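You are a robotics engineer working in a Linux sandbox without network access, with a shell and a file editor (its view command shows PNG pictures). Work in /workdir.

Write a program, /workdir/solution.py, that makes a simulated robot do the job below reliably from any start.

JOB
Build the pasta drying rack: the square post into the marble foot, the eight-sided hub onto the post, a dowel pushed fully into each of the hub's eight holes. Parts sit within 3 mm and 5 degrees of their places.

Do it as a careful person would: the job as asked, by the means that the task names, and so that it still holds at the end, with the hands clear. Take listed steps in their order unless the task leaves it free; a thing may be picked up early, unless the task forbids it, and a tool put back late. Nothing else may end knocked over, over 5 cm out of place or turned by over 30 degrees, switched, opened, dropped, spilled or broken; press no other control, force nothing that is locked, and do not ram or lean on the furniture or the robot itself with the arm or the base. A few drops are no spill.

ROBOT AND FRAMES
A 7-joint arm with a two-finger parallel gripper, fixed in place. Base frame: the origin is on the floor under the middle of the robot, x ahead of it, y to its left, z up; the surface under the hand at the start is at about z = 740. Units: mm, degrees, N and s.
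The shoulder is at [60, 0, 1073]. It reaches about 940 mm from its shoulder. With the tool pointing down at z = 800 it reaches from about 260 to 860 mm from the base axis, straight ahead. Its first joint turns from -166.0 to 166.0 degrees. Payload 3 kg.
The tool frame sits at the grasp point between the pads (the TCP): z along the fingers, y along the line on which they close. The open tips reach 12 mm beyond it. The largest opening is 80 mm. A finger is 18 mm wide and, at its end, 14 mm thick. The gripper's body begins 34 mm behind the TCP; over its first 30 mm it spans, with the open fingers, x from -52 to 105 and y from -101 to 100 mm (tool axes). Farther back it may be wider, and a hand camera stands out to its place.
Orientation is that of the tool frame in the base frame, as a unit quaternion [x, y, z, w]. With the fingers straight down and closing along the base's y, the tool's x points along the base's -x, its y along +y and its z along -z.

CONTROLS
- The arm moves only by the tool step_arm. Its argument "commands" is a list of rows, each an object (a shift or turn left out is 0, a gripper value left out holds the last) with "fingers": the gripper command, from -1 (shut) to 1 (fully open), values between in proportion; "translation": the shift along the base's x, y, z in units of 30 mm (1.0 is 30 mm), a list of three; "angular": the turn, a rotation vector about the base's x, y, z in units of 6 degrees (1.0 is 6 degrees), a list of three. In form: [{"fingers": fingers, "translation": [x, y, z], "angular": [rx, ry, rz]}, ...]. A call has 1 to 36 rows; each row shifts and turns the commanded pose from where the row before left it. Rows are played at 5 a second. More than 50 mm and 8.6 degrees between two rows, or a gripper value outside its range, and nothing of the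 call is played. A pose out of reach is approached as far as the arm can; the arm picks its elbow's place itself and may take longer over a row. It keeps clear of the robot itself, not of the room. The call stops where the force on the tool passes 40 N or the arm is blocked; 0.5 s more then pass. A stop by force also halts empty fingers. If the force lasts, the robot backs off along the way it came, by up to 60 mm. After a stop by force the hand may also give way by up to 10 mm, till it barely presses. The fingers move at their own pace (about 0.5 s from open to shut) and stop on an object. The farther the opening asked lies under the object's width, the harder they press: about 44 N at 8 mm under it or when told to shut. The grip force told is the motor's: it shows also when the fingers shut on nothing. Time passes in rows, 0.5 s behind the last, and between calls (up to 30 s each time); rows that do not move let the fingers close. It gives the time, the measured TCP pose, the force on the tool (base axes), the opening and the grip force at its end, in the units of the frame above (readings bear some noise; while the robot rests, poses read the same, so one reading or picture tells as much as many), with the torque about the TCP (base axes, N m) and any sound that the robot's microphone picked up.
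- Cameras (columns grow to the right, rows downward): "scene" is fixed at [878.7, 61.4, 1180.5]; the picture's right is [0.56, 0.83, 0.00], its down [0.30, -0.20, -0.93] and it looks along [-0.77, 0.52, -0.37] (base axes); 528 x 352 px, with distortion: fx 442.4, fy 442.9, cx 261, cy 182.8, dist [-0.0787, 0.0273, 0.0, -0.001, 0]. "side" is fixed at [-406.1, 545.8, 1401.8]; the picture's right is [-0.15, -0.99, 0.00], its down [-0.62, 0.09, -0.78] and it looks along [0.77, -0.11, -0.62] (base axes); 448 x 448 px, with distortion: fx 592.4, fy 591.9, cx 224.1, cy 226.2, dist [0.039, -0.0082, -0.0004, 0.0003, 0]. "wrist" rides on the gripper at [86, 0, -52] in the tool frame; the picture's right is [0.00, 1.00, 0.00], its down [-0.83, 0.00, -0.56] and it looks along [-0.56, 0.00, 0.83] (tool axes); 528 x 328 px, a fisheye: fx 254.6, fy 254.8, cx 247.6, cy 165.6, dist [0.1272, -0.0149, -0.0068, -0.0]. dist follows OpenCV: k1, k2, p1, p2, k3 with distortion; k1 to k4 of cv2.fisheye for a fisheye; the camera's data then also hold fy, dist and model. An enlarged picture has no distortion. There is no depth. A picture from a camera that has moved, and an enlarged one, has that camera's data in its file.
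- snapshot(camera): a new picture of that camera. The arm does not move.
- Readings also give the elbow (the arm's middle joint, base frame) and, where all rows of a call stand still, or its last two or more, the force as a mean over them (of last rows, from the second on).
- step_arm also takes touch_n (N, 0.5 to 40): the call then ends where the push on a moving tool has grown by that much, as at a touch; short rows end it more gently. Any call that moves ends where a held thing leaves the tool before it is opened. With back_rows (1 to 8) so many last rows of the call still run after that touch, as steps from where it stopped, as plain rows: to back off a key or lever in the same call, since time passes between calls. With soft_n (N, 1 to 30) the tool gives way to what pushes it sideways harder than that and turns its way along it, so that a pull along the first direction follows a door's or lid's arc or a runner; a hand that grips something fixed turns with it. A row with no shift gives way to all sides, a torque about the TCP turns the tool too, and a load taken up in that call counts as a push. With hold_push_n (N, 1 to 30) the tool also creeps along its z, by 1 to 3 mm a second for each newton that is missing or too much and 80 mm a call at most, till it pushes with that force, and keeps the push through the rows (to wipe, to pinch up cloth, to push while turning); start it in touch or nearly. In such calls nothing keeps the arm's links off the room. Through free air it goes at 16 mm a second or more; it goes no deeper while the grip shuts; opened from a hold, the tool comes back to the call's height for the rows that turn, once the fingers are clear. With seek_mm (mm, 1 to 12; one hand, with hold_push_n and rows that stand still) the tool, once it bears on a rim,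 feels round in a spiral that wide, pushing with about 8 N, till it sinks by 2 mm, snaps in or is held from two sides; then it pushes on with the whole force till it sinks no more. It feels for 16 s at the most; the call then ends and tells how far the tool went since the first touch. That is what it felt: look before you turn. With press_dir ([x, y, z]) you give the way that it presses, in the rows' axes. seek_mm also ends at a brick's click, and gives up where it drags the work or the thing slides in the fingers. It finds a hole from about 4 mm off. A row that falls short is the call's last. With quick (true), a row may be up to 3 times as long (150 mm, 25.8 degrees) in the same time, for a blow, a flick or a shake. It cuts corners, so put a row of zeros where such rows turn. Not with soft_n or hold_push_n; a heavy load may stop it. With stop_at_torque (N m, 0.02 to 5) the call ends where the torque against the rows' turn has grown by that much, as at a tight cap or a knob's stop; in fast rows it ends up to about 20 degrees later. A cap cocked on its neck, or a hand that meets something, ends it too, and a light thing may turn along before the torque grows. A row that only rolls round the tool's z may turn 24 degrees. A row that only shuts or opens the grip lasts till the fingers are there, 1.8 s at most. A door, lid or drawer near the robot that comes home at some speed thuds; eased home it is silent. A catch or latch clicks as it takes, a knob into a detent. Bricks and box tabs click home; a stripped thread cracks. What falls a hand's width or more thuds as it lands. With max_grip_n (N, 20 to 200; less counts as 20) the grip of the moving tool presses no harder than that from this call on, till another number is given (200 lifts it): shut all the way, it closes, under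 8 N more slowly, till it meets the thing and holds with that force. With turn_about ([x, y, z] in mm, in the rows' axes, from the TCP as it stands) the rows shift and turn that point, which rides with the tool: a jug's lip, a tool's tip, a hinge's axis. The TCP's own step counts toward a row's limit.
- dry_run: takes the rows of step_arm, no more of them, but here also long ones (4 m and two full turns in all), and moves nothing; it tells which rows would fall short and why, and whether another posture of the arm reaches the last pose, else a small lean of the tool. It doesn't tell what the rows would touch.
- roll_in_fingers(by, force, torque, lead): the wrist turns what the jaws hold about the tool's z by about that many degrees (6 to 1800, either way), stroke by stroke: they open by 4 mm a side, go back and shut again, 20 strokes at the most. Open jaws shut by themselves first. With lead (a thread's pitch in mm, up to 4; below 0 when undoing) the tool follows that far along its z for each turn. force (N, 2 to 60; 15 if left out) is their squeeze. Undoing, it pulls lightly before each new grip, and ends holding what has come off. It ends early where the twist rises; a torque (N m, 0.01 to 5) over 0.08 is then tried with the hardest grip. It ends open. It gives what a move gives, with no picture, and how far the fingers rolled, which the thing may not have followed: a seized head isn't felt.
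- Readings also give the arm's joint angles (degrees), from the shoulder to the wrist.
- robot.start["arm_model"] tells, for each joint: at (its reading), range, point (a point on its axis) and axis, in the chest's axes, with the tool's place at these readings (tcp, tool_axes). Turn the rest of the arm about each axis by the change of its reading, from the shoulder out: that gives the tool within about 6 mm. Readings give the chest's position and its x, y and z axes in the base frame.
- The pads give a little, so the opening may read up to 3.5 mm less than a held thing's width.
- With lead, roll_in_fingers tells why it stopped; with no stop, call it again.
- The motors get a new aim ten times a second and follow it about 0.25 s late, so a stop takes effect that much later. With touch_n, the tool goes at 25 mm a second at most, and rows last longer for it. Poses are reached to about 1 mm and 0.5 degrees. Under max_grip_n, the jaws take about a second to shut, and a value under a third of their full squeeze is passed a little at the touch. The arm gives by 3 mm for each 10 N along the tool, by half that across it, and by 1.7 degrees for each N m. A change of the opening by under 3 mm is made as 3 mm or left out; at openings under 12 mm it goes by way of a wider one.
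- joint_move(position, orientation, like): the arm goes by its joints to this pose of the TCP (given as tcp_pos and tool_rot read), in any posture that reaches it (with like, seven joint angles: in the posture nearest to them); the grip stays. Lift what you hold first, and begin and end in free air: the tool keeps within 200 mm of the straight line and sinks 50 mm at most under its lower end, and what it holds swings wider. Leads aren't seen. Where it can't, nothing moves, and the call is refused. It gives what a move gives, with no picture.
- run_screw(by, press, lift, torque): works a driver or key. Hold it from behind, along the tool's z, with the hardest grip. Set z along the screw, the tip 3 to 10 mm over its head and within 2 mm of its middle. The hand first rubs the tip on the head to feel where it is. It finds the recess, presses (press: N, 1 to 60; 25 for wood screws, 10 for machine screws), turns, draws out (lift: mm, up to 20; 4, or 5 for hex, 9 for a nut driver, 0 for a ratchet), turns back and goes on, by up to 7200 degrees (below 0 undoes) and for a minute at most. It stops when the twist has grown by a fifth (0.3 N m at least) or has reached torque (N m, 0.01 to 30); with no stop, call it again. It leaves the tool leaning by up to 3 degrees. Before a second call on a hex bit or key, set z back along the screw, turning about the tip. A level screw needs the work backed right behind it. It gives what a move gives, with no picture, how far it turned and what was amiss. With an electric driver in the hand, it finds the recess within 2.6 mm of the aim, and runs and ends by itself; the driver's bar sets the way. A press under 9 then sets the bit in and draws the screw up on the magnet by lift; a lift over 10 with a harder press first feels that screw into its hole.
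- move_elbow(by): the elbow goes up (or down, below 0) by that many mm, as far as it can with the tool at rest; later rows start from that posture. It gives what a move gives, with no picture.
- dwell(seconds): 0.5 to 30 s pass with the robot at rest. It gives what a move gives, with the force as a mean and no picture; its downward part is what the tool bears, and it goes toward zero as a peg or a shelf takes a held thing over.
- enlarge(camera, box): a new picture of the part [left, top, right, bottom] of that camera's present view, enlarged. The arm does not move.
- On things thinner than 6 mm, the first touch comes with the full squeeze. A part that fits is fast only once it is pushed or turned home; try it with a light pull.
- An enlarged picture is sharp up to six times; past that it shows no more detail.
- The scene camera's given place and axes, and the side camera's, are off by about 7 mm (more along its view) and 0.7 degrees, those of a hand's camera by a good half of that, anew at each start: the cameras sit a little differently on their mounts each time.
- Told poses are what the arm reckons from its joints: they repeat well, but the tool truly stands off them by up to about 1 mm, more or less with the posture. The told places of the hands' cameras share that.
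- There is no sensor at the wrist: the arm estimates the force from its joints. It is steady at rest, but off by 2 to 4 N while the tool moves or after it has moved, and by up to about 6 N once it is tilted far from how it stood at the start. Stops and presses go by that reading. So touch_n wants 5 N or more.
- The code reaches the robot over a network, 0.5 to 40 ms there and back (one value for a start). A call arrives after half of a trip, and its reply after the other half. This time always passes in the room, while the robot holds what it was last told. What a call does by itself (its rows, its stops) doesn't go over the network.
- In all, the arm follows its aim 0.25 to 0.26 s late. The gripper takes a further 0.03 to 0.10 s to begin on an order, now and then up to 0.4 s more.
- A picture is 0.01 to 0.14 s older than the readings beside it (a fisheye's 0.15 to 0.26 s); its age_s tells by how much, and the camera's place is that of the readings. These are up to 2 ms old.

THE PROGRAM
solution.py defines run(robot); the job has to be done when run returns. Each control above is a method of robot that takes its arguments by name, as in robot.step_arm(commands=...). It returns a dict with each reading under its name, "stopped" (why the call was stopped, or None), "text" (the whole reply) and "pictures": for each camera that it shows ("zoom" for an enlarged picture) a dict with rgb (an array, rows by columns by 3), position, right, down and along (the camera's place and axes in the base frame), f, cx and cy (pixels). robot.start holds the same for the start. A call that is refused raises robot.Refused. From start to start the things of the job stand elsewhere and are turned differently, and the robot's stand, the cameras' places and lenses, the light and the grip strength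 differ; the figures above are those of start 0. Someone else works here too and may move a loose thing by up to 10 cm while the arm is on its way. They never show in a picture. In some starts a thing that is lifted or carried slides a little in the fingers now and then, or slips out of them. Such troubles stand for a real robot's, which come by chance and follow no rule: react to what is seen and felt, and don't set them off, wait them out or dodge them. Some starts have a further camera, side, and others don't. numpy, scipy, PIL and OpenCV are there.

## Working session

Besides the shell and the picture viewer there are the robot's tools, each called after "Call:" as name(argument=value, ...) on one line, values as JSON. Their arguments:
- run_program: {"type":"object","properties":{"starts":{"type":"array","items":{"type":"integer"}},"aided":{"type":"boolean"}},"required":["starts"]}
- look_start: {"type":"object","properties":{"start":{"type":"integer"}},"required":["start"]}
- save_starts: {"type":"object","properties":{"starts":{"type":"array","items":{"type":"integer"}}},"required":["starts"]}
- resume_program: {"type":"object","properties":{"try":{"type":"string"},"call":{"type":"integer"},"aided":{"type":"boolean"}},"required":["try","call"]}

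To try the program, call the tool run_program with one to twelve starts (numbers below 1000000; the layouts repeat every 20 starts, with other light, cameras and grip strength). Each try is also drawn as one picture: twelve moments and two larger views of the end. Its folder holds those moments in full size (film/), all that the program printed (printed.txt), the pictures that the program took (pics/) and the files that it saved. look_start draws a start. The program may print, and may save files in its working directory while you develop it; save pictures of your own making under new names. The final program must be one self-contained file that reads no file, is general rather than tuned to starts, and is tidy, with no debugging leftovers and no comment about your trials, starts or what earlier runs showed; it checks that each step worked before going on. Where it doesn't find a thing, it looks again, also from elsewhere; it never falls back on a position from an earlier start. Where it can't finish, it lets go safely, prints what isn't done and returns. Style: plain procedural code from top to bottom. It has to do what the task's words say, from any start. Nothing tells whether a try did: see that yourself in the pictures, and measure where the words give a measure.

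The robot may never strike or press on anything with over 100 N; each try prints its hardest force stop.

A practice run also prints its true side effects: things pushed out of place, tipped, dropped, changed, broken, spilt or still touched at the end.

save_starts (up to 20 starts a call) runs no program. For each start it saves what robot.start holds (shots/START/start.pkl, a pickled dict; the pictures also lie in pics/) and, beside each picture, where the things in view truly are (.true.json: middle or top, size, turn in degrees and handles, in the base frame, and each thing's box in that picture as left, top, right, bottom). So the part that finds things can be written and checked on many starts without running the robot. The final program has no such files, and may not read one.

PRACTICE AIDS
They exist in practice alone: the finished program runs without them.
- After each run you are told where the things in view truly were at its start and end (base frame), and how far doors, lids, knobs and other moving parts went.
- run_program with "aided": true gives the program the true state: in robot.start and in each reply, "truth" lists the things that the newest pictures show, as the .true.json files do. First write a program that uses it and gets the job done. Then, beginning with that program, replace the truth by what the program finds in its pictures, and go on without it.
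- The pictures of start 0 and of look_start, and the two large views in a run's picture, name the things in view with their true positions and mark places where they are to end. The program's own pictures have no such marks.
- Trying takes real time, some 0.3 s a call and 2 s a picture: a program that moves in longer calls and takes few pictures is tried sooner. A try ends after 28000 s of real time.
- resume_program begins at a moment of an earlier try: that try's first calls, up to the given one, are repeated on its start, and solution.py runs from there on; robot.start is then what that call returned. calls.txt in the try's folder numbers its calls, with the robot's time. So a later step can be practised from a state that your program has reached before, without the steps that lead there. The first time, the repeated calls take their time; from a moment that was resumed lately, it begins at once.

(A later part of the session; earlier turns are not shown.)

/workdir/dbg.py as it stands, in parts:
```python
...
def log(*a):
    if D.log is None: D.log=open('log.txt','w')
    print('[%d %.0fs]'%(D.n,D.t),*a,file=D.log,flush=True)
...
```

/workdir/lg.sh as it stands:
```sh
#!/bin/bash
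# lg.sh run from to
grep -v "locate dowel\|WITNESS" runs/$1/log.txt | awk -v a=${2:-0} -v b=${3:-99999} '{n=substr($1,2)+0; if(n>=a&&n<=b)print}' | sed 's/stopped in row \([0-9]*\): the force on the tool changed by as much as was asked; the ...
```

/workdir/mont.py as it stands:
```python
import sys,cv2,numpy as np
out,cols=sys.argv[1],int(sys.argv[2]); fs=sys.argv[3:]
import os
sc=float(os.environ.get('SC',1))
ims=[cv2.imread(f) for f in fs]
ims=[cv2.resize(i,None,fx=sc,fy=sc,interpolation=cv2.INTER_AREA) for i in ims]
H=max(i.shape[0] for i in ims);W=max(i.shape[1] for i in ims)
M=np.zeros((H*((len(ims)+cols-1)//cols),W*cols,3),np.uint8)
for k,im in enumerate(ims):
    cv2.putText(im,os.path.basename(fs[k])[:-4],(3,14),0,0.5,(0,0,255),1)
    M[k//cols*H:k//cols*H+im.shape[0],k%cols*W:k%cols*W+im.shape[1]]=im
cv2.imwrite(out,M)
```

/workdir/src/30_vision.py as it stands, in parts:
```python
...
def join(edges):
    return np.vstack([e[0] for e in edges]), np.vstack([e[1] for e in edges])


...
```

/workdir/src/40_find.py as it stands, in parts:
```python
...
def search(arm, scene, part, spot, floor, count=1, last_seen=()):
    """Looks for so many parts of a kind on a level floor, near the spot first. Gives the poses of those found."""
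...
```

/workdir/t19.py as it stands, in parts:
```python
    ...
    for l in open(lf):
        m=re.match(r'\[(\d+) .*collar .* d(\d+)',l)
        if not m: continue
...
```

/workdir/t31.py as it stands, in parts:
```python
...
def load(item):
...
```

```bash
cd /workdir; W=300 ./lg.sh 034_start82 0 9999 | grep -E "PUSH|holes|spoke|TROUBLE|in hand dowel|== push|== insp" | sed 's/ q \[.*//' ; echo; W=250 ./lg.sh 034_start73 100 330 | grep -vE "jump|STOPPED" | head -70
```

```text
[140 210s] !! TROUBLE the dowel slipped out of the fingers ['build', 'pick_dowel', 'rise', 'move', 'glide', 'note'] q 0.95 d038 d039
[146 224s] == inspect_rack cpu 12
[165 227s]    spoke 0 depth 21.9 droop 2.6 end 0 q 0.00 d043 d044 
[165 227s]    spoke 1 depth 22.0 droop 2.5 end 0 q 0.04 d045 d046 
[165 227s]    spoke 2 depth 21.7 droop 2.5 end 1 q 0.10 d047 d048 
[165 227s]    spoke 3 depth 22.0 droop 2.6 end 0 q 0.06 d049 d050 
[165 227s]    spoke 4 depth 22.0 droop 2.4 end 0 q 0.00 d051 d052 
[165 227s]    spoke 5 depth 21.9 droop 2.1 end 0 q 0.10 d053 d054 
[165 227s]    spoke 6 depth 16.4 droop 1.2 end 1 q 0.30 d055 d056 
[165 227s]    spoke 7 depth 2.2 droop 2.1 end 1 q 0.11 d057 d058 
[165 227s]   holes {}
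[195 265s] !! TROUBLE the hand met something on its way to the dowel ['build', 'pick_dowel', 'grasp'] q 0.99 d074 d075
[201 279s] == inspect_rack cpu 18
[220 282s]    spoke 0 depth 21.9 droop 2.6 end 0 q 0.00 d079 d080 
[220 282s]    spoke 1 depth 5.0 droop 2.7 end 1 q 0.06 d081 d082 
[220 282s]    spoke 2 depth 21.9 droop 3.0 end 0 q 0.10 d083 d084 
[220 282s]    spoke 3 depth 22.0 droop 2.4 end 0 q 0.06 d085 d086 
[220 282s]    spoke 4 depth 22.0 droop 2.4 end 0 q 0.00 d087 d088 
[220 282s]    spoke 5 depth 22.0 droop 1.8 end 0 q 0.11 d089 d090 
[220 282s]    spoke 6 depth 16.5 droop 1.9 end 1 q 0.27 d091 d092 
[220 282s]    spoke 7 depth 1.6 droop 2.2 end 1 q 0.10 d093 d094 
[220 282s]   holes {}
[303 344s]   in hand dowel tip [54.1   0.51 14.42] change [0.86 0.51 0.64] turn [ 0.03 -0.46 -0.14] op 11.0 q 0.93 d149 d150
[316 364s]   PUSH hole 2 dir 55 len 56 pitch -172 roll -12 from [ 1.3 -0.9  1.8] f0 0.0 1:0.6 4:0.4 8:-0.4 11:0.6 14:1.4 17:0.3 19:1.3 22:1.9 23:5.2 -> True
[343 412s]   in hand dowel tip [-52.48   0.54  10.43] change [ 0.8   0.54 -3.12] turn [ 0.04 -3.76  0.1 ] op 11.0 q 0.90 d154 d155
[345 412s]   in hand dowel tip [-50.1    0.66   9.5 ] change [ 2.38  0.11 -0.93] turn [-0.01 -0.38 -0.06] op 11.0 q 0.90 d156 d157
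[360 433s]   PUSH hole 3 dir 100 len 54 pitch -4 roll -0 from [0.5 0.2 2.3] f0 -0.1 1:1.2 4:1.7 7:1.1 10:1.3 13:0.6 16:1.3 20:0.6 22:1.3 25:1.3 26:3.2 28:6.5 -> True
[387 481s]   in hand dowel tip [-52.21   0.68  -7.96] change [ 1.35  0.68 -6.36] turn [ 0.   -7.22  0.01] op 11.0 q -0.96 d161 d162
[389 481s]   in hand dowel tip [-51.89   0.7   -8.35] change [ 0.32  0.02 -0.39] turn [ 0.01 -0.24 -0.  ] op 11.0 q -0.96 d163 d164
[403 502s]   PUSH hole 1 dir 10 len 53 pitch 16 roll 1 from [1.1 0.  2. ] f0 0.2 1:0.4 4:2.3 7:0.7 11:1.7 13:1.2 15:1.6 19:2.1 22:2.7 25:2.9 27:6.6 -> True
[430 548s]   in hand dowel tip [-52.86   0.57  11.74] change [ 0.43  0.57 -1.82] turn [ 0.01 -2.53  0.1 ] op 11.0 q 0.97 d168 d169
[432 548s]   in hand dowel tip [-50.8    0.66  10.92] change [ 2.07  0.09 -0.82] turn [-0.01 -0.36 -0.06] op 11.0 q 0.99 d170 d171
[446 568s]   PUSH hole 0 dir -35 len 54 pitch -5 roll -23 from [ 0.4 -0.3  2.4] f0 1.4 1:-1.1 4:0.6 8:1.2 10:2.2 13:1.7 16:1.9 19:1.4 22:2.4 24:4.0 26:7.9 -> True
[473 616s]   in hand dowel tip [-51.38   0.59  12.4 ] change [ 2.33  0.59 -1.17] turn [ 0.   -0.34  0.01] op 11.0 q 0.98 d175 d176
[487 636s]   PUSH hole 4 dir 145 len 54 pitch -8 roll -1 from [0.7 0.5 2.2] f0 0.5 1:-1.2 4:-0.1 7:0.5 10:-0.5 13:0.0 16:-0.2 19:-0.5 21:-0.0 24:2.1 26:5.1 -> True
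[512 680s]   in hand dowel tip [-49.9    0.46  11.98] change [ 2.8   0.46 -1.55] turn [ 0.06 -0.51  0.25] op 11.0 q 0.93 d180 d181
[526 701s]   PUSH hole 7 dir -80 len 53 pitch -7 roll 1 from [ 1.3 -0.2  2.2] f0 0.8 1:2.8 3:3.4 7:0.5 10:1.8 13:2.3 16:2.2 18:1.5 22:3.5 24:4.2 25:7.1 -> True
[553 744s]   in hand dowel tip [-51.13   0.72  13.9 ] change [ 1.94  0.72 -0.24] turn [-0.01 -0.38 -0.09] op 11.0 q 0.97 d185 d186
[567 764s]   PUSH hole 6 dir -125 len 54 pitch -8 roll 0 from [ 0.5 -0.2  2.8] f0 3.0 1:-1.0 4:-0.8 6:0.4 10:-0.2 13:-1.9 16:-1.3 19:0.9 22:0.0 24:2.5 25:6.0 -> True
[594 808s]   in hand dowel tip [-51.19   0.69  11.96] change [ 2.64  0.69 -2.23] turn [-0.01 -1.72 -0.02] op 11.0 q 0.93 d190 d191
[608 828s]   PUSH hole 5 dir -170 len 54 pitch -6 roll 0 from [0.6 0.  2.3] f0 0.5 1:0.4 4:0.1 7:1.2 9:0.8 13:1.1 16:1.4 19:1.1 22:3.1 25:4.5 27:8.4 -> True
[611 833s] == inspect_rack cpu 45
[633 845s]    spoke 0 depth 21.8 droop 2.7 end 1 q 1.00 d194 d195 
[633 845s]    spoke 1 depth 21.1 droop 2.9 end 1 q 0.85 d196 d197 
[633 845s]    spoke 2 depth 21.0 droop 2.1 end 1 q 0.94 d198 d199 
[633 845s]    spoke 3 depth 23.2 droop 2.0 end 1 q 0.85 d200 d201 
[633 845s]    spoke 4 depth 23.2 droop 1.9 end 1 q 0.97 d202 d203 
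[633 845s]    spoke 5 depth 23.0 droop 2.2 end 1 q 0.93 d204 d205 
[633 845s]    spoke 6 depth 21.5 droop 1.7 end 1 q 0.99 d206 d207 
[633 845s]    spoke 7 depth 21.4 droop 1.9 end 1 q 1.00 d208 d209 
[633 845s]   holes {2: 21.0, 3: 23.2, 1: 21.1, 0: 21.8, 4: 23.2, 7: 21.4, 6: 21.5, 5: 23.0}

[101 144s]   grasped hub miss [-0.39  0.07 -0.05] [-0.18 -0.09  0.15] op 25.7 F [-1.1  -1.9   0.96] q [ 72.  27.   1. 134.  -5.   1.   4.]
[103 147s]   in hand hub tip [21.14  0.63 65.6 ] change [-0.18  0.59  0.03] turn [-0.63 -0.44  0.33] op 25.7 q 0.74 d031
[103 147s]   collar [0.99, 0.04] d032
[103 147s] == mount_hub cpu 10
[111 157s]   post top [385.54 641.09 986.98] [385.2 640.  867. ] z[-0.003, -0.009, -1.0] x56.0 q 0.68 d033 d034 
[113 159s]   in hand hub tip [21.19  0.04 65.87] change [ 0.05 -0.6   0.28] turn [0.62 0.29 0.18] op 25.4 q 0.74 d035
[119 168s]   pressed 8.3 3 [385.7 640.8 984.6] z[-0.008, -0.001, 1.0] x54.5 [-1.1 -2.   6.1]
[120 169s]   pressed 8.3 3 [386.1 641.5 984. ] z[-0.004, 0.0, 1.0] x52.9 [-1.5 -2.2  6.7]
[121 170s]   pressed 8.3 3 [385.8 641.1 984. ] z[0.0, -0.002, 1.0] x53.8 [ 0.1 -2.   6.9]
[122 171s]   pressed 8.3 3 [385.6 641.  984.4] z[0.001, 0.0, 1.0] x55.9 [ 0.5 -2.4  7.4]
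[123 172s]   pressed 8.3 3 [385.8 640.7 984.6] z[0.001, 0.003, 1.0] x57.9 [-0.7 -2.6  8. ]
[124 174s]   pressed 8.3 3 [385.8 640.9 984.8] z[-0.001, 0.0, 1.0] x58.9 [ 0.3 -2.2  8.8]
[126 176s]   in hand hub tip [21.2  -0.43 65.62] change [ 0.01 -0.46 -0.25] turn [ 0.66 -0.24  0.15] op 25.4 q 0.66 d036
[132 184s]   pressed 6.4 3 [383.9 639.2 986. ] z[0.002, -0.005, 1.0] x54.8 [-1.  -1.8  5.1]
[133 185s]   pressed 6.4 3 [383.7 639.2 985.9] z[-0.005, -0.004, 1.0] x53.0 [-1.1 -1.9  4.6]
[134 186s]   pressed 6.4 3 [384.5 639.4 986. ] z[0.002, 0.001, 1.0] x54.5 [-0.6 -1.3  6.8]
[135 187s]   pressed 6.4 3 [384.1 639.2 986.1] z[0.004, 0.002, 1.0] x56.2 [ 0.8 -2.1  4.9]
[136 188s]   pressed 6.4 3 [384.1 638.9 986.1] z[-0.002, -0.003, 1.0] x57.1 [ 0.2 -1.   5.7]
[137 189s]   pressed 6.4 3 [384.6 638.8 985.9] z[-0.0, 0.001, 1.0] x59.1 [ 0.7 -1.4  5.5]
[139 191s]   in hand hub tip [21.07 -0.44 65.65] change [-0.13 -0.01  0.03] turn [ 0.02 -0.12  0.02] op 25.4 q 0.63 d037
[145 199s]   pressed 7.8 3 [387.9 639.4 984.8] z[0.0, -0.001, 1.0] x55.0 [-0.8 -1.4  7. ]
[146 200s]   pressed 7.8 3 [387.4 639.8 984.5] z[-0.001, 0.002, 1.0] x53.0 [-1.5 -0.6  5.5]
[147 201s]   pressed 7.8 3 [387.4 640.3 984.6] z[-0.003, -0.001, 1.0] x53.9 [-1.3 -0.4  6.3]
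[148 202s]   pressed 7.8 3 [387.3 639.8 984.9] z[0.002, 0.002, 1.0] x55.9 [-2.5  0.7  7.4]
[149 204s]   pressed 7.8 3 [387.5 639.5 985.1] z[-0.002, -0.001, 1.0] x57.4 [-2.8  0.2  6.5]
[150 205s]   pressed 7.8 3 [387.8 640.1 985.4] z[0.001, -0.001, 1.0] x59.2 [-2.8 -1.2  7.7]
[152 207s]   in hand hub tip [21.38 -0.35 65.54] change [ 0.31  0.08 -0.12] turn [-0.08  0.27  0.05] op 25.4 q 0.65 d038
[158 214s]   pressed 8.1 3 [383.7 642.9 986.2] z[0.003, -0.001, 1.0] x54.9 [-0.4 -2.   7. ]
[159 216s]   pressed 8.1 3 [383.4 642.6 986.2] z[0.0, -0.004, 1.0] x52.9 [-0.6 -1.6  7.3]
[160 217s]   pressed 8.1 3 [383.8 642.5 986.1] z[-0.001, -0.001, 1.0] x54.2 [-0.9 -1.8  7.9]
[161 218s]   pressed 8.1 3 [383.2 642.2 986.1] z[-0.004, 0.0, 1.0] x56.0 [-1.  -1.6  7.6]
[162 219s]   pressed 8.1 3 [383.9 642.8 986.2] z[0.008, -0.003, 1.0] x57.5 [-1.8 -2.4  7.7]
[163 220s]   pressed 8.1 3 [383.3 642.  986.2] z[-0.003, 0.007, 1.0] x59.1 [-1.6 -1.5  6.9]
[165 222s]   in hand hub tip [21.8  -0.5  65.42] change [ 0.42 -0.14 -0.12] turn [ 0.11  0.37 -0.1 ] op 25.4 q 0.64 d039
[171 230s]   pressed 7.1 3 [387.2 643.  986. ] z[-0.001, -0.003, 1.0] x54.6 [-0.9 -1.6  5.6]
[172 231s]   pressed 7.1 3 [386.6 642.5 985.8] z[0.003, 0.002, 1.0] x52.8 [-0.7 -2.4  5.4]
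[173 232s]   pressed 7.1 3 [386.9 643.1 985.8] z[-0.004, 0.002, 1.0] x54.6 [-1.4 -2.8  6. ]
[174 233s]   pressed 7.1 3 [387.3 643.4 985.9] z[-0.003, -0.003, 1.0] x56.1 [-1.  -3.1  7.2]
[175 234s]   pressed 7.1 3 [386.4 643.2 985.9] z[0.004, -0.003, 1.0] x57.2 [-1.1 -2.   6.3]
[176 235s]   pressed 7.1 3 [387.1 643.  985.8] z[-0.001, 0.002, 1.0] x59.1 [-1.6 -2.4  5.9]
[178 238s]   in hand hub tip [22.73 -0.52 65.18] change [ 0.94 -0.02 -0.23] turn [-0.1   1.2  -0.15] op 25.4 q 0.73 d040
[184 245s]   pressed 6.5 3 [386.  637.6 986. ] z[0.001, -0.001, 1.0] x54.5 [-1.5 -1.6  5.8]
[185 246s]   pressed 6.5 3 [386.2 637.4 986. ] z[0.0, -0.003, 1.0] x53.0 [-1.3 -1.1  5.7]
[186 247s]   pressed 6.5 3 [386.1 637.5 986. ] z[-0.001, 0.001, 1.0] x54.0 [-1.6 -1.4  5.5]
[187 248s]   pressed 6.5 3 [386.  637.7 986. ] z[-0.003, 0.001, 1.0] x56.5 [-1.  -1.   4.5]
[188 250s]   pressed 6.5 3 [385.9 638.  986. ] z[0.003, -0.0, 1.0] x57.3 [-1.5 -0.9  6.4]
[189 251s]   pressed 6.5 3 [386.7 637.5 985.9] z[0.001, -0.001, 1.0] x58.9 [-2.  -1.1  4.9]
[191 253s]   in hand hub tip [22.96 -0.51 65.01] change [ 0.22  0.01 -0.18] turn [ 0.05 -0.13 -0.04] op 25.4 q 0.68 d041
[197 261s]   pressed 6.2 3 [382.2 640.3 985.9] z[-0.002, -0.004, 1.0] x54.7 [-0.8 -2.8  5.2]
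[198 262s]   pressed 6.2 3 [382.2 641.3 986.1] z[-0.001, -0.0, 1.0] x52.8 [-0.7 -2.2  5.8]
[199 263s]   pressed 6.2 3 [382.1 640.6 986.1] z[0.002, 0.002, 1.0] x54.3 [-1.  -2.5  4.7]
[200 264s]   pressed 6.2 3 [382.  639.9 986. ] z[-0.001, -0.002, 1.0] x56.0 [-1.  -2.2  4. ]
[201 265s]   pressed 6.2 3 [381.9 640.7 986.2] z[-0.002, -0.001, 1.0] x57.3 [-1.2 -3.2  6. ]
[202 266s]   pressed 6.2 3 [382.  639.8 986.1] z[0.0, -0.001, 1.0] x59.2 [-1.1 -2.5  5.1]
[204 268s]   in hand hub tip [22.8  -0.62 65.1 ] change [-0.15 -0.11  0.09] turn [ 0.02  0.2  -0.02] op 25.4 q 0.72 d042
[210 276s]   pressed 7.5 3 [388.6 641.6 985.7] z[0.003, 0.002, 1.0] x54.2 [-1.  -2.   6.6]
[211 277s]   pressed 7.5 3 [389.6 641.6 985.7] z[-0.003, -0.002, 1.0] x53.3 [-2.4 -1.5  7.4]
[212 278s]   pressed 7.5 3 [388.8 641.4 985.6] z[0.004, 0.0, 1.0] x54.5 [-1.  -2.1  5.5]
[213 279s]   pressed 7.5 3 [388.3 642.3 985.7] z[-0.003, -0.001, 1.0] x55.8 [-1.4 -1.7  7.2]
[214 280s]   pressed 7.5 3 [389.6 642.  985.9] z[-0.001, -0.002, 1.0] x57.6 [-1.9 -0.6  6.2]
[215 282s]   pressed 7.5 3 [388.7 642.  985.8] z[0.001, 0.001, 1.0] x58.9 [-1.3 -1.9  5.7]
[217 284s]   in hand hub tip [23.81 -0.65 64.74] change [ 1.   -0.03 -0.36] turn [-0.01  0.88 -0.16] op 25.4 q 0.69 d043
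[223 292s]   pressed 7.5 3 [384.8 644.7 985.8] z[-0.004, -0.001, 1.0] x54.9 [-0.7 -2.   7.1]
[224 293s]   pressed 7.5 3 [386.  644.2 986.1] z[0.001, -0.005, 1.0] x53.0 [-1.7 -1.7  7.5]
[225 294s]   pressed 7.5 3 [384.8 644.7 986.1] z[0.001, -0.0, 1.0] x54.2 [-1.6 -2.3  5.2]
[226 295s]   pressed 7.5 3 [385.1 644.5 986. ] z[0.0, 0.0, 1.0] x56.0 [-1.2 -2.7  5.7]
[227 296s]   pressed 7.5 3 [384.4 644.1 986.2] z[0.001, -0.0, 1.0] x57.3 [-1.3 -2.2  5.9]
[228 297s]   pressed 7.5 3 [384.6 644.7 986.1] z[-0.002, -0.001, 1.0] x59.2 [-1.7 -2.4  6.1]
[230 299s]   in hand hub tip [24.12 -0.8  64.55] change [ 0.31 -0.15 -0.19] turn [0.04 0.13 0.03] op 25.4 q 0.63 d044
[236 307s]   pressed 8.1 3 [382.3 636.9 986.1] z[-0.001, 0.002, 1.0] x54.7 [-1.2 -1.4  6.4]
```

```bash
cd /workdir; ls runs/034_start82 | grep -v "^d[0-9]\|^state"; ls runs/034_start82/film; W=250 ./lg.sh 034_start82 605 640 | grep "locate hub"; SC=0.55 python3 mont.py tmp/m.png 4 runs/034_start82/d19[4-9]*.jpg runs/034_start82/d20*.jpg; W=250 ./lg.sh 034_start73 225 530 | grep -vE "jump|STOPPED|pressed [0-9.]* 3" | head -70
```

```text
calls.txt
film
film.png
log.txt
pics
printed.txt
solution.py
00_0s.png
01_42s.png
02_79s.png
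03_102s.png
04_145s.png
05_201s.png
06_279s.png
07_384s.png
08_529s.png
09_622s.png
10_732s.png
11_848s.png
[615 842s]   locate hub [277.  651.5 955.7] z[0.001, 0.004, 1.0] x37.4 moved [-0.6 -0.6 -0.1] q 0.87 d192 
[625 845s]   locate hub [276.8 651.7 955. ] z[-0.002, 0.006, 1.0] x36.8 moved [-0.2  0.3 -0.7] q 0.83 d193 
[230 299s]   in hand hub tip [24.12 -0.8  64.55] change [ 0.31 -0.15 -0.19] turn [0.04 0.13 0.03] op 25.4 q 0.63 d044
[243 315s]   in hand hub tip [23.85 -0.73 64.64] change [-0.27  0.06  0.09] turn [ 0.03 -0.35 -0.06] op 25.4 q 0.67 d045
[256 330s]   in hand hub tip [23.71 -0.41 64.75] change [-0.14  0.32  0.11] turn [-0.36  0.15  0.04] op 25.4 q 0.69 d046
[269 346s]   in hand hub tip [23.99 -0.65 64.61] change [ 0.28 -0.24 -0.14] turn [ 0.21  0.24 -0.13] op 25.4 q 0.67 d047
[281 361s]   seat False left 38.8 F [-2.13 -1.33 -1.53]
[282 363s] !! TROUBLE the hub didn't go onto the post ['_run_module_as_main', '_run_code', 'build', 'mount_hub'] q 0.67 d048
[282 363s] == survey cpu 14
[289 374s]   locate foot with the post None  q 0.14 d049 
[292 377s]   locate foot with the post [384.7 640.9 740.1] z[0.002, 0.002, 1.0] x49.2 moved [ 1.8 -3.   3.3] q 0.73 d050 
[292 377s] == mount_hub cpu 16
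[299 388s]   post top [385.68 640.2  986.81] [385.4 640.4 866.8] z[-0.002, 0.002, -1.0] x48.8 q 0.75 d051 d052 
[301 390s]   in hand hub tip [26.5  -0.55 63.59] change [ 2.51  0.1  -1.01] turn [-0.31  2.38 -0.35] op 25.4 q 0.84 d053
[314 406s]   in hand hub tip [26.55 -0.44 63.65] change [0.05 0.1  0.05] turn [-0.15  0.13  0.06] op 25.4 q 0.78 d054
[327 422s]   in hand hub tip [26.51 -0.29 63.73] change [-0.04  0.16  0.08] turn [-0.14  0.02 -0.01] op 25.4 q 0.80 d055
[340 437s]   in hand hub tip [26.71 -0.21 63.65] change [ 0.19  0.08 -0.08] turn [-0.06  0.18  0.01] op 25.4 q 0.81 d056
[353 453s]   in hand hub tip [26.87 -0.23 63.51] change [ 0.16 -0.02 -0.14] turn [0.01 0.1  0.03] op 25.4 q 0.84 d057
[366 468s]   in hand hub tip [27.37 -0.02 63.21] change [ 0.5  0.2 -0.3] turn [-0.2   0.42 -0.21] op 25.4 q 0.84 d058
[379 484s]   in hand hub tip [27.34  0.04 63.26] change [-0.03  0.06  0.05] turn [-0.03  0.07  0.17] op 25.4 q 0.83 d059
[392 499s]   in hand hub tip [27.33  0.23 63.21] change [-0.    0.19 -0.05] turn [-0.19 -0.03 -0.07] op 25.4 q 0.84 d060
[405 514s]   in hand hub tip [27.3   0.13 63.33] change [-0.03 -0.1   0.12] turn [0.09 0.06 0.05] op 25.4 q 0.82 d061
[418 530s]   in hand hub tip [27.68  0.04 63.09] change [ 0.37 -0.09 -0.24] turn [ 0.08  0.3  -0.03] op 25.4 q 0.84 d062
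[431 545s]   in hand hub tip [27.7   0.15 63.18] change [0.03 0.11 0.09] turn [-0.12  0.07  0.01] op 25.4 q 0.83 d063
[444 561s]   in hand hub tip [28.28  0.38 62.94] change [ 0.58  0.23 -0.23] turn [-0.19  0.58  0.04] op 25.4 q 0.81 d064
[457 577s]   in hand hub tip [28.27  0.49 62.74] change [-0.01  0.11 -0.21] turn [-0.09 -0.19 -0.07] op 25.4 q 0.81 d065
[469 592s]   seat False left 39.0 F [-1.65 -0.66 -1.25]
[470 594s] !! TROUBLE the hub didn't go onto the post ['_run_module_as_main', '_run_code', 'build', 'mount_hub'] q 0.81 d066
[470 594s] == survey cpu 20
[477 603s]   locate foot with the post None  q 0.43 d067 
[480 606s]   locate foot with the post [385.7 640.1 741.8] z[0.003, 0.003, 1.0] x50.4 moved [ 1.9 -3.3  3.9] q 0.75 d068 
[480 606s] == mount_hub cpu 21
[487 620s]   post top [385.35 640.72 987.18] [385.  640.1 867.2] z[-0.003, -0.005, -1.0] x50.5 q 0.72 d069 d070 
[489 622s]   in hand hub tip [29.29  0.32 62.36] change [ 1.02 -0.17 -0.38] turn [ 0.06  1.19 -0.03] op 25.4 q 0.75 d071
[495 635s]   pressed 15.4 20 [386.3 642.5 957.7] z[-0.008, -0.01, 1.0] x140.7 [-1.97 -2.31 13.39]
[499 640s]   seat True left -1.6 F [-1.83 -3.2   1.91]
[502 644s]   locate hub [385.9 641.  957.6] z[0.002, 0.001, 1.0] x140.8 moved [ 0.3 -0.2 -0. ] q 0.85 d072 
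[502 644s] == pick_dowel cpu 22
[502 644s]   plan grip [548.3 524.6 764.1] z[-0.034, 0.151, -0.988] x-50.2 held [25.7  0.   2.4] z[0.99, 0.0, -0.139] x-180.0 q [ 43.  32.   4. 112.  10.  31. -92.] merit 20
[510 660s]   close_in [566.3 506.4 758.4] z[-0.632, 0.775, 0.002] x-50.6 moved [1.8 0.9 0.2] q 0.95 d073 d074 
[515 668s]   grasped dowel miss [-0.1   0.5   0.33] [-0.16 -0.17  0.22] op 10.9 F [-0.91 -1.    1.51] q [ 45.  52.   1.  87.  11.  36. -93.]
[518 674s] == insert_dowel 0 cpu 23
[522 683s]   locate hub [385.8 640.9 957.9] z[0.006, -0.0, 1.0] x141.0 moved [-0.1 -0.1  0.3] q 0.81 d075 
[526 688s]   in hand dowel tip [-51.64  -0.19  13.18] change [ 1.4  -0.19 -0.38] turn [ 0.04 -0.35  0.26] op 10.9 q 1.00 d076 d077
```

View /workdir/tmp/m.png

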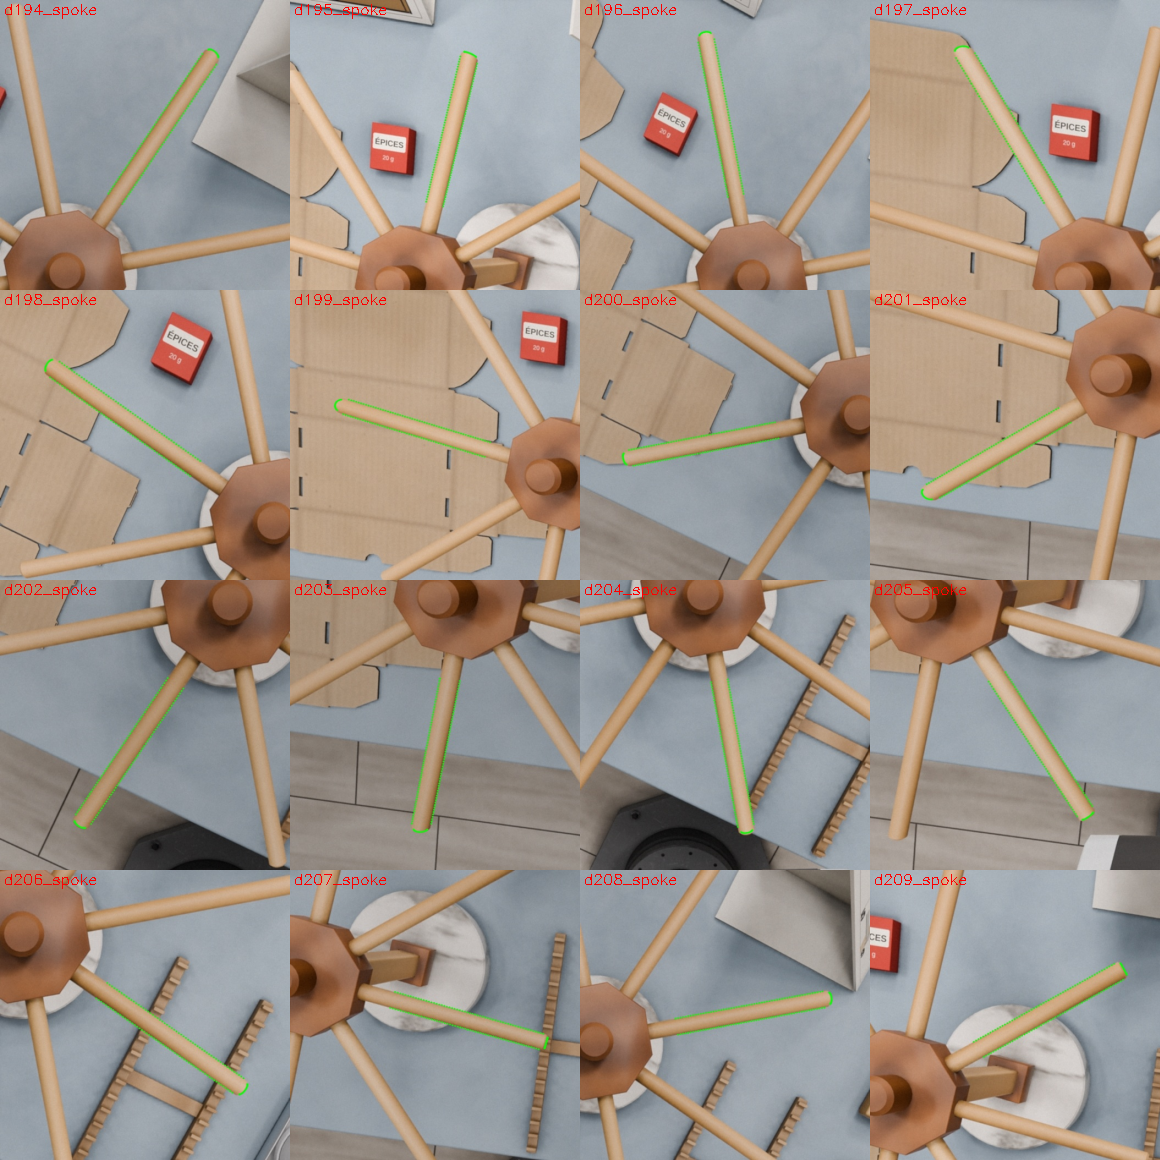

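```bash
cd /workdir; f=$(ls shots/1/pics/*scene*.true.json | head -1); python3 -c "
import json;d=json.load(open('$f'));print(str(d)[:900])"; W=250 ./lg.sh 034_start73 0 112 | grep -vE "jump|STOPPED" | tail -22; SC=0.7 python3 mont.py tmp/m.png 4 runs/034_start73/d03[1-5]*.jpg runs/034_start73/d05[0-3]*.jpg runs/034_start73/d069* runs/034_start73/d07[01]*
```

```text
{'time_s': 0.0, 'things': [{'name': 'marble foot', 'centre': [455.0, 578.0, 767.0], 'size': [160.0, 160.0, 55.0], 'yaw': -48.0, 'tilt': 0, 'foot_top_z': [740.0, 795.0], 'box': [336, 215, 413, 259]}, {'name': 'square post', 'centre': [573.0, 650.0, 752.0], 'size': [24.0, 24.0, 240.0], 'yaw': -47.0, 'tilt': 90, 'foot_top_z': [740.0, 764.0], 'box': [418, 230, 454, 286]}, {'name': 'eight-sided hub', 'centre': [300.0, 498.0, 779.0], 'size': [80.0, 80.0, 78.0], 'yaw': -73.0, 'tilt': 0, 'foot_top_z': [740.0, 818.0], 'box': [293, 191, 327, 228]}, {'name': 'dowel', 'centre': [463.0, 301.0, 758.0], 'size': [12.0, 12.0, 160.0], 'yaw': 39.0, 'tilt': 90, 'foot_top_z': [751.0, 765.0], 'box': [222, 237, 275, 270]}, {'name': 'dowel', 'centre': [489.0, 323.0, 758.0], 'size': [12.0, 12.0, 160.0], 'yaw': 39.0, 'tilt': 90, 'foot_top_z': [751.0, 765.0], 'box': [238, 241, 289, 275]}, {'name': 'dowel', 'centre
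[45 48s] == pick_post cpu 6
[45 48s]   plan grip [522.6 695.9 766.8] z[0.016, 0.267, -0.963] x-41.5 held [-14.8   0.   17.6] z[-0.985, 0.0, 0.174] x180.0 q [ 53.  47.   4.  89.   9.  32. -90.] merit 6
[53 69s]   close_in [509.9 715.4 751.3] z[-0.724, 0.69, 0.003] x-111.0 moved [-2.1  5.1 -1. ] q 0.97 d022 d023 
[58 77s]   grasped post miss [ 0.35 -0.05  2.5 ] [ 0.13 -0.09  0.12] op 24.2 F [-0.58 -1.06  2.25] q [ 55.  78.   0.  40.  11.  48. -88.]
[61 79s]   in hand post tip [-133.12    0.78   39.36] change [-0.34  0.78 -1.6 ] turn [-0.02 -0.22 -0.25] op 23.8 q -0.88 d024 d025 roll 12 [509.9 714.9 789.8] z[-0.728, 0.686, 0.007] x-131.6 
[63 85s] == stand_post cpu 9
[69 96s]   locate foot [386.7 641.8 737.6] z[-0.001, -0.002, 1.0] x50.3 moved [ 0.9  1.4 -2.6] q 0.94 d026 
[73 100s]   in hand post tip [-133.16    0.73   39.11] change [-0.04 -0.05 -0.25] turn [-0.01 -0.13  0.  ] op 23.8 q -0.63 d027 d028 roll 12 [386. 642. 938.] z[0.001, -0.003, -1.0] x-39.8 
[79 109s]   pressed 9.2 3 [386.9 641.5 908.5] z[-0.001, -0.006, -1.0] x-41.0 [-0.8 -3.1  6.5]
[80 110s]   pressed 9.2 3 [386.2 641.7 908.3] z[0.005, 0.005, -1.0] x-42.9 [-1.2 -1.2  8.7]
[81 111s]   pressed 9.2 3 [386.5 641.8 908. ] z[-0.0, 0.003, -1.0] x-41.3 [-0.1 -1.7  8.1]
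[82 112s]   pressed 9.2 3 [386.4 641.7 905.5] z[0.001, 0.004, -1.0] x-39.9 [-0.5 -0.3  1.3]
[83 117s]   pressed 16.2 20 [386.7 641.9 860.8] z[-0.003, 0.006, -1.0] x-39.6 [-1.74 -2.11  5.82]
[86 120s]   seat True left -3.0 F [-0.91 -1.18  3.46]
[89 124s]   locate foot with the post [385.5 641.4 738.3] z[-0.002, -0.002, 1.0] x55.8 moved [-1.2 -0.5  0.7] q 0.72 d029 
[89 124s] == pick_hub cpu 10
[96 136s]   locate hub [222.9 543.  740.3] z[0.002, 0.003, 1.0] x31.1 moved [1.7 0.8 0.7] q 0.94 d030 
[101 144s]   grasped hub miss [-0.39  0.07 -0.05] [-0.18 -0.09  0.15] op 25.7 F [-1.1  -1.9   0.96] q [ 72.  27.   1. 134.  -5.   1.   4.]
[103 147s]   in hand hub tip [21.14  0.63 65.6 ] change [-0.18  0.59  0.03] turn [-0.63 -0.44  0.33] op 25.7 q 0.74 d031
[103 147s]   collar [0.99, 0.04] d032
[103 147s] == mount_hub cpu 10
[111 157s]   post top [385.54 641.09 986.98] [385.2 640.  867. ] z[-0.003, -0.009, -1.0] x56.0 q 0.68 d033 d034 
```

View /workdir/tmp/m.png

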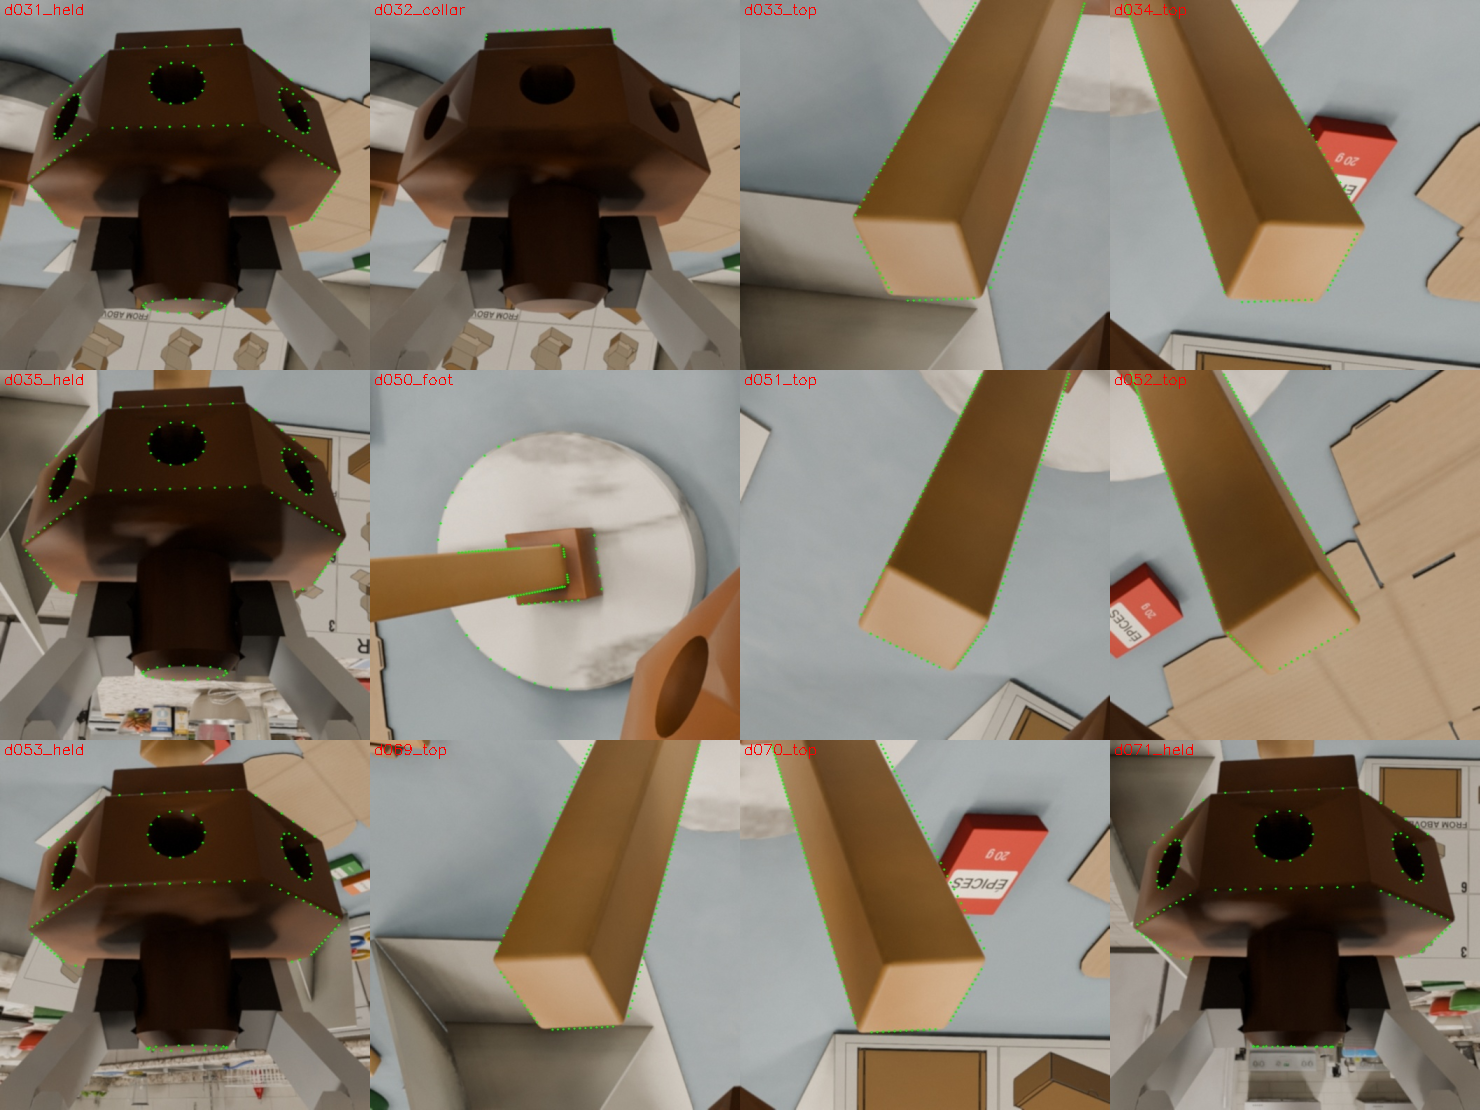

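```bash
cd /workdir; cat src/50_post.py; grep -h "collar \[" runs/03[0-4]_*/log.txt runs/02[6-9]_*/log.txt | sed 's/.*collar //; s/ d[0-9]*//' | sort | uniq -c | sort -k2 | awk '{printf "%s%s%s ", $1"x",$2,$3}'; echo; python3 - <<'E'
import glob,re
for f in sorted(glob.glob('runs/03[0-4]_*/log.txt')):
    L=open(f).read().split('\n');foot=None;out=[]
    for l in L:
        m=re.search(r'x(-?[\d.]+) ',l)
        if 'locate foot [' in l and m: foot=float(m.group(1))
        if foot is not None and m and ('with the post [' in l or 'post top' in l or 'pressed 1' in l and ' 20 [' in l):
            out.append('%s %.1f'%('S' if 'with the' in l else 'T' if 'post top' in l else 'P',(float(m.group(1))-foot+45)%90-45))
    print(f[5:16],' '.join(out[:5]),end=' | ')
E
```

```text
# ---------------------------------------------------------------- the post

def plan_standing(arm, scene, held):
    """The best quarter turn for standing up the post so held, with the posture for it; None if there is none."""
    best, best_merit = None, -np.inf
    for quarter in range(4):
        low = in_socket(scene.foot, quarter) @ inverse(held)
        facing_out = -level(low[:3, 2]) @ toward_robot(arm, low)
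        if facing_out > -0.35:
            path = [shifted(low, Z * (SOCKET_DEPTH + 60)), low, backed(low, 70)]
            joints, merit = best_posture(arm, scene, path, 50, but=scene.post)
            if merit + 15 * facing_out > best_merit:
                best, best_merit = (quarter, joints), merit + 15 * facing_out
    return best


def plan_post_grip(arm, scene):
    """The best grip on the lying post from which it can be stood up, and in which it doesn't blind the camera.

    Fingers that slant toward the end that will go down keep the wrist high at the foot. A leaning hand reaches
    farther; the post then rolls toward the pads as they shut, though maybe not all the way. The room round the
    foot is meant for the rack and so is free: the hand keeps abreast of the foot if it can.
    """
    beads, plans, standing = obstacles(scene, scene.post), [], {}
    for sign, slant, offset, lean in product((1, -1), (20, 10, 0), range(0, 91, 15), range(0, 28, 3)):
        for depth in (6, 9, 12, 15):
            plan = bar_grip(arm, scene.post, sign, lean, bar_in_hand(180 - slant, offset, depth))
            stretch = stretch_left(arm, plan.grip)
            if stretch < -5 or distance_to_segment(arm.mount[:3, 3], *ends(plan.held, POST_LENGTH)) < 38:
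                break
            gap = hand_clearance(plan.grip, POST.opening, None, beads, scene.table) if stretch > 1 else 0
            if gap > 0:
                astray = abs((backed(plan.grip, 120) - scene.foot)[:3, 3] @ scene.post[:3, 2])
                merit = (2 * min(gap, 6) + 0.7 * min(stretch, 15) + 0.8 * min(lean, 9) + 0.2 * slant - 0.07 * offset
                         - 0.06 * depth ** 2 - 0.003 * max(astray - 40, 0) ** 2
                         - 15 * sum(apart(plan.grip, T) < 12 for T in scene.tried))
                plans.append((merit, (slant, offset), plan))
            if gap > 6:
                break
    best, best_merit = None, -np.inf
    for merit, kind, plan in sorted(plans, key=lambda item: -item[0]):
        if merit > best_merit:
            if kind not in standing:
                standing[kind] = plan_standing(arm, scene, plan.held)
            if standing[kind] and can_follow(arm, scene, POST, plan):
                merit -= 0.2 * abs(plan.joints[2])
                best, best_merit = (plan, merit) if merit > best_merit else (best, best_merit)
    if best is None:
        raise Trouble("the post lies where the hand can't grip it")
    return best


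def pick_post(arm, scene):
    for _ in range(3):
        plan = plan_post_grip(arm, scene)
        scene.post = close_in(arm, scene, POST, plan)
        if ends_apart(scene.post, plan.bar, POST_LENGTH) < 6:
            break
    scene.tried.append(plan.grip)
    grasp(arm, POST, scene.post @ inverse(plan.bar) @ plan.grip, plan.held)
    arm.load.roll = azimuth(Z @ (plan.grip @ plan.held)[:3, :3])
    scene.post = None
    move(arm, shifted(arm.aim, Z * 40), 5, touch_n=12)
    look_at_held_bar(arm)
    rise(arm, scene, plan.inward)


def look_at_socket(arm, scene, above, joints):
    """Measures the foot with the hand turned as it will be for the post, but off to the side nearer the robot."""
    def shown(T):
        points = expected_edges(from_hand(arm, arm.lens, T), foot_edges, scene.foot)[0]
        return ((points[:, 2] > scene.foot[2, 3] + COLLAR_TOP - 5).sum() - 0.1 * apart(T, above)
                - 0.5 * max(distance_out(arm, T) - distance_out(arm, above) + 60, 0))

    back = -level(above[:3, 2])
    choices = [shifted(above, back * behind + np.cross(Z, back) * side)
               for side, behind in product((110, -110, 150, -150), (70, 110, 150))]
    for T in sorted(choices, key=lambda T: -shown(T)):
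        gap, there = rehearse(arm, scene, straight(above, T), joints, arm.opening, arm.load)
        if gap > 10 and way_up(arm, scene, T, there, arm.opening, arm.load)[2] > 5:
            travel(arm, scene, T, there)
            scene.foot = measure(arm, FOOT, scene.foot)
            return
    raise Trouble("there is no room to look at the foot")


def pull_nearer(arm, scene):
    """Drags the foot by the held post to where all holes can be reached, best toward where it first stood."""
    def gap(shift):
        return (distance_to_segment(beads[:, :2], foot[:2, 3], foot[:2, 3] + shift[:2]) - beads[:, 3]).min()

    def cost(shift):
        goal = shifted(foot, shift)
        return np.linalg.norm(shift) + apart(goal, scene.first_foot) + 4 * max(distance_out(arm, goal) - 720, 0)

    foot, start, beads = scene.foot, arm.tcp, obstacles(scene, scene.foot)
    for shift in sorted(level_grid(120, 6), key=cost):
        path = straight(arm.aim, shifted(arm.aim, shift))
        if (distance_out(arm, shifted(foot, shift)) < FOOT_REACH - 4 and gap(shift) >= min(gap(0 * X), FOOT_RADIUS + 15)
                and rehearse(arm, scene, path + [backed(path[-1], 70)], arm.joints, 50, None, foot)[0] > 0):
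            glide(arm, path[-1], 4, touch_n=15)
            scene.foot = shifted(foot, difference(start, arm.tcp)[0] * [1, 1, 0])
            return


def stand_post(arm, scene):
    """Sets the held post into the foot."""
    plan = plan_standing(arm, scene, arm.load.held)
    if plan is None:
        raise Trouble("the post can't be stood up from this grip")
    quarter, joints = plan

    def hand_at(gap):
        return shifted(in_socket(scene.foot, quarter), Z * (SOCKET_DEPTH + gap)) @ inverse(arm.load.held)

    look_at_socket(arm, scene, hand_at(60), joints)
    move(arm, hand_at(60), 20)
    move(arm, hand_at(25), 10)
    if not seat(arm, in_socket(scene.foot, quarter), SOCKET_DEPTH, look_at_held_bar):
        move(arm, shifted(arm.aim, Z * 50), 10)
        raise Trouble("the post didn't go into the foot")
    if distance_out(arm, scene.foot) > FOOT_REACH:
        pull_nearer(arm, scene)
    set_fingers(arm, 50)
    scene.post, scene.post_stands = in_socket(scene.foot, quarter), True
    move(arm, backed(arm.aim, 70), 10)
    scene.foot = measure(arm, STAND, scene.foot)
    scene.post = in_socket(scene.foot)

1x[0.39,0.02] 1x[0.39,0.0] 1x[0.4,0.02] 1x[0.46,0.02] 1x[0.46,0.04] 1x[0.52,0.03] 1x[0.53,0.03] 2x[0.53,0.04] 1x[0.53,0.06] 1x[0.53,0.08] 1x[0.59,0.02] 3x[0.59,0.04] 2x[0.59,0.05] 2x[0.59,0.06] 1x[0.59,0.07] 1x[0.59,0.08] 1x[0.66,0.04] 2x[0.66,0.05] 2x[0.66,0.06] 3x[0.66,0.07] 4x[0.72,0.04] 1x[0.73,0.05] 1x[0.73,0.06] 1x[0.79,0.04] 1x[0.79,0.06] 1x[0.79,0.07] 1x[0.85,0.06] 1x[0.86,0.05] 2x[0.92,0.04] 1x[0.93,0.11] 1x[0.98,0.04] 1x[0.98,0.05] 1x[0.99,0.03] 6x[0.99,0.04] 1x[0.99,0.05] 1x[0.99,0.06] 2x[0.99,0.07] 2x[0.99,0.09] 
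030_start40 P -1.2 S -0.1 T -0.6 P -0.6 | 030_start41 P 0.0 S -0.2 T 0.5 P 0.5 | 030_start42 P -2.1 S -1.1 T -0.2 P -0.2 | 030_start43 P 0.1 S 0.0 T -1.1 P -1.0 | 030_start44 P 0.0 S 0.1 T -1.0 P -1.0 | 030_start45 P 0.3 S 0.0 T -1.0 P -0.9 | 030_start46 P 0.2 S 0.1 T 0.5 P 0.1 | 030_start47 P 0.1 S -0.2 T -0.5 P -0.5 | 030_start48 P -0.2 S 0.1 T 0.2 P 0.2 | 030_start49 P -1.5 S 0.2 T 0.5 P 0.6 | 031_start49 P 0.3 S -1.0 | 032_start49 P 0.1 S 0.3 T 0.5 P 0.6 | 032_start50 P 1.2 S 0.2 T 0.8 P 0.8 | 032_start51 P -0.2 S 0.1 T -0.9 P -0.7 | 032_start52 P -1.8 S -0.1 T -0.3 P -0.4 | 032_start53 P -1.8 S -0.2 T 0.0 P -0.2 | 032_start54 P 0.1 S 0.2 T 0.9 P 0.8 | 032_start55 P -0.1 S 0.4 T 0.0 P 0.0 | 032_start56 P 0.3 S -0.4 T -1.2 P -3.3 | 032_start57 P 0.1 S 0.1 T 0.0 P 0.3 | 032_start58 P 0.0 S -0.1 S 0.4 T -0.5 P -0.4 | 032_start59 P -1.5 S -0.2 S 5.1 S 4.9 S 4.7 | 033_start54 P 0.0 S 0.0 T 0.4 P 0.6 | 033_start60 P 0.1 S 0.1 T -0.1 P -0.1 | 033_start61 P -2.4 S -0.3 T 0.2 P 0.3 | 033_start62 P 1.4 S -0.1 T 0.4 P 0.5 | 033_start63 P 0.0 S -0.2 T -0.8 P -0.7 | 033_start64 P 0.0 S 0.2 S -0.3 T -1.8 P -0.4 | 033_start65 P -0.3 S 1.0 T 0.4 P 0.4 | 033_start66 P 1.3 S 0.5 T 0.4 P 0.2 | 033_start67 P 0.1 S -0.6 T -1.0 P -1.1 | 033_start68 P 0.2 S 0.0 T 0.0 P -0.1 | 033_start69 P -2.1 S 3.0 T 1.6 P 1.4 | 033_start78 P -1.5 S -0.1 T -0.5 P -0.8 | 034_start70 P -1.8 P -0.4 S -0.3 T -1.0 P -1.1 | 034_start71 P 0.2 S 0.1 T -1.3 P -1.3 | 034_start72 P 0.2 S 0.2 T 0.0 P 0.0 | 034_start73 P 0.1 S 5.5 T 5.7 S -1.1 T -1.5 | 034_start74 P -0.1 S 0.3 T 1.2 P 1.2 | 034_start75 P -1.2 S -1.0 T -1.5 P -1.5 | 034_start76 P 0.1 S 0.1 T -0.2 P -0.1 | 034_start77 P 0.2 S -0.1 T -0.7 P -0.4 | 034_start79 P 0.1 S -0.2 T -0.3 P -0.2 | 034_start80 P 0.1 S -0.1 T -1.3 P -1.1 | 034_start81 S -0.4 S -0.2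 T -0.8 P -1.0 | 034_start82 P 0.2 S 0.7 T 1.7 P 0.3 | 
```

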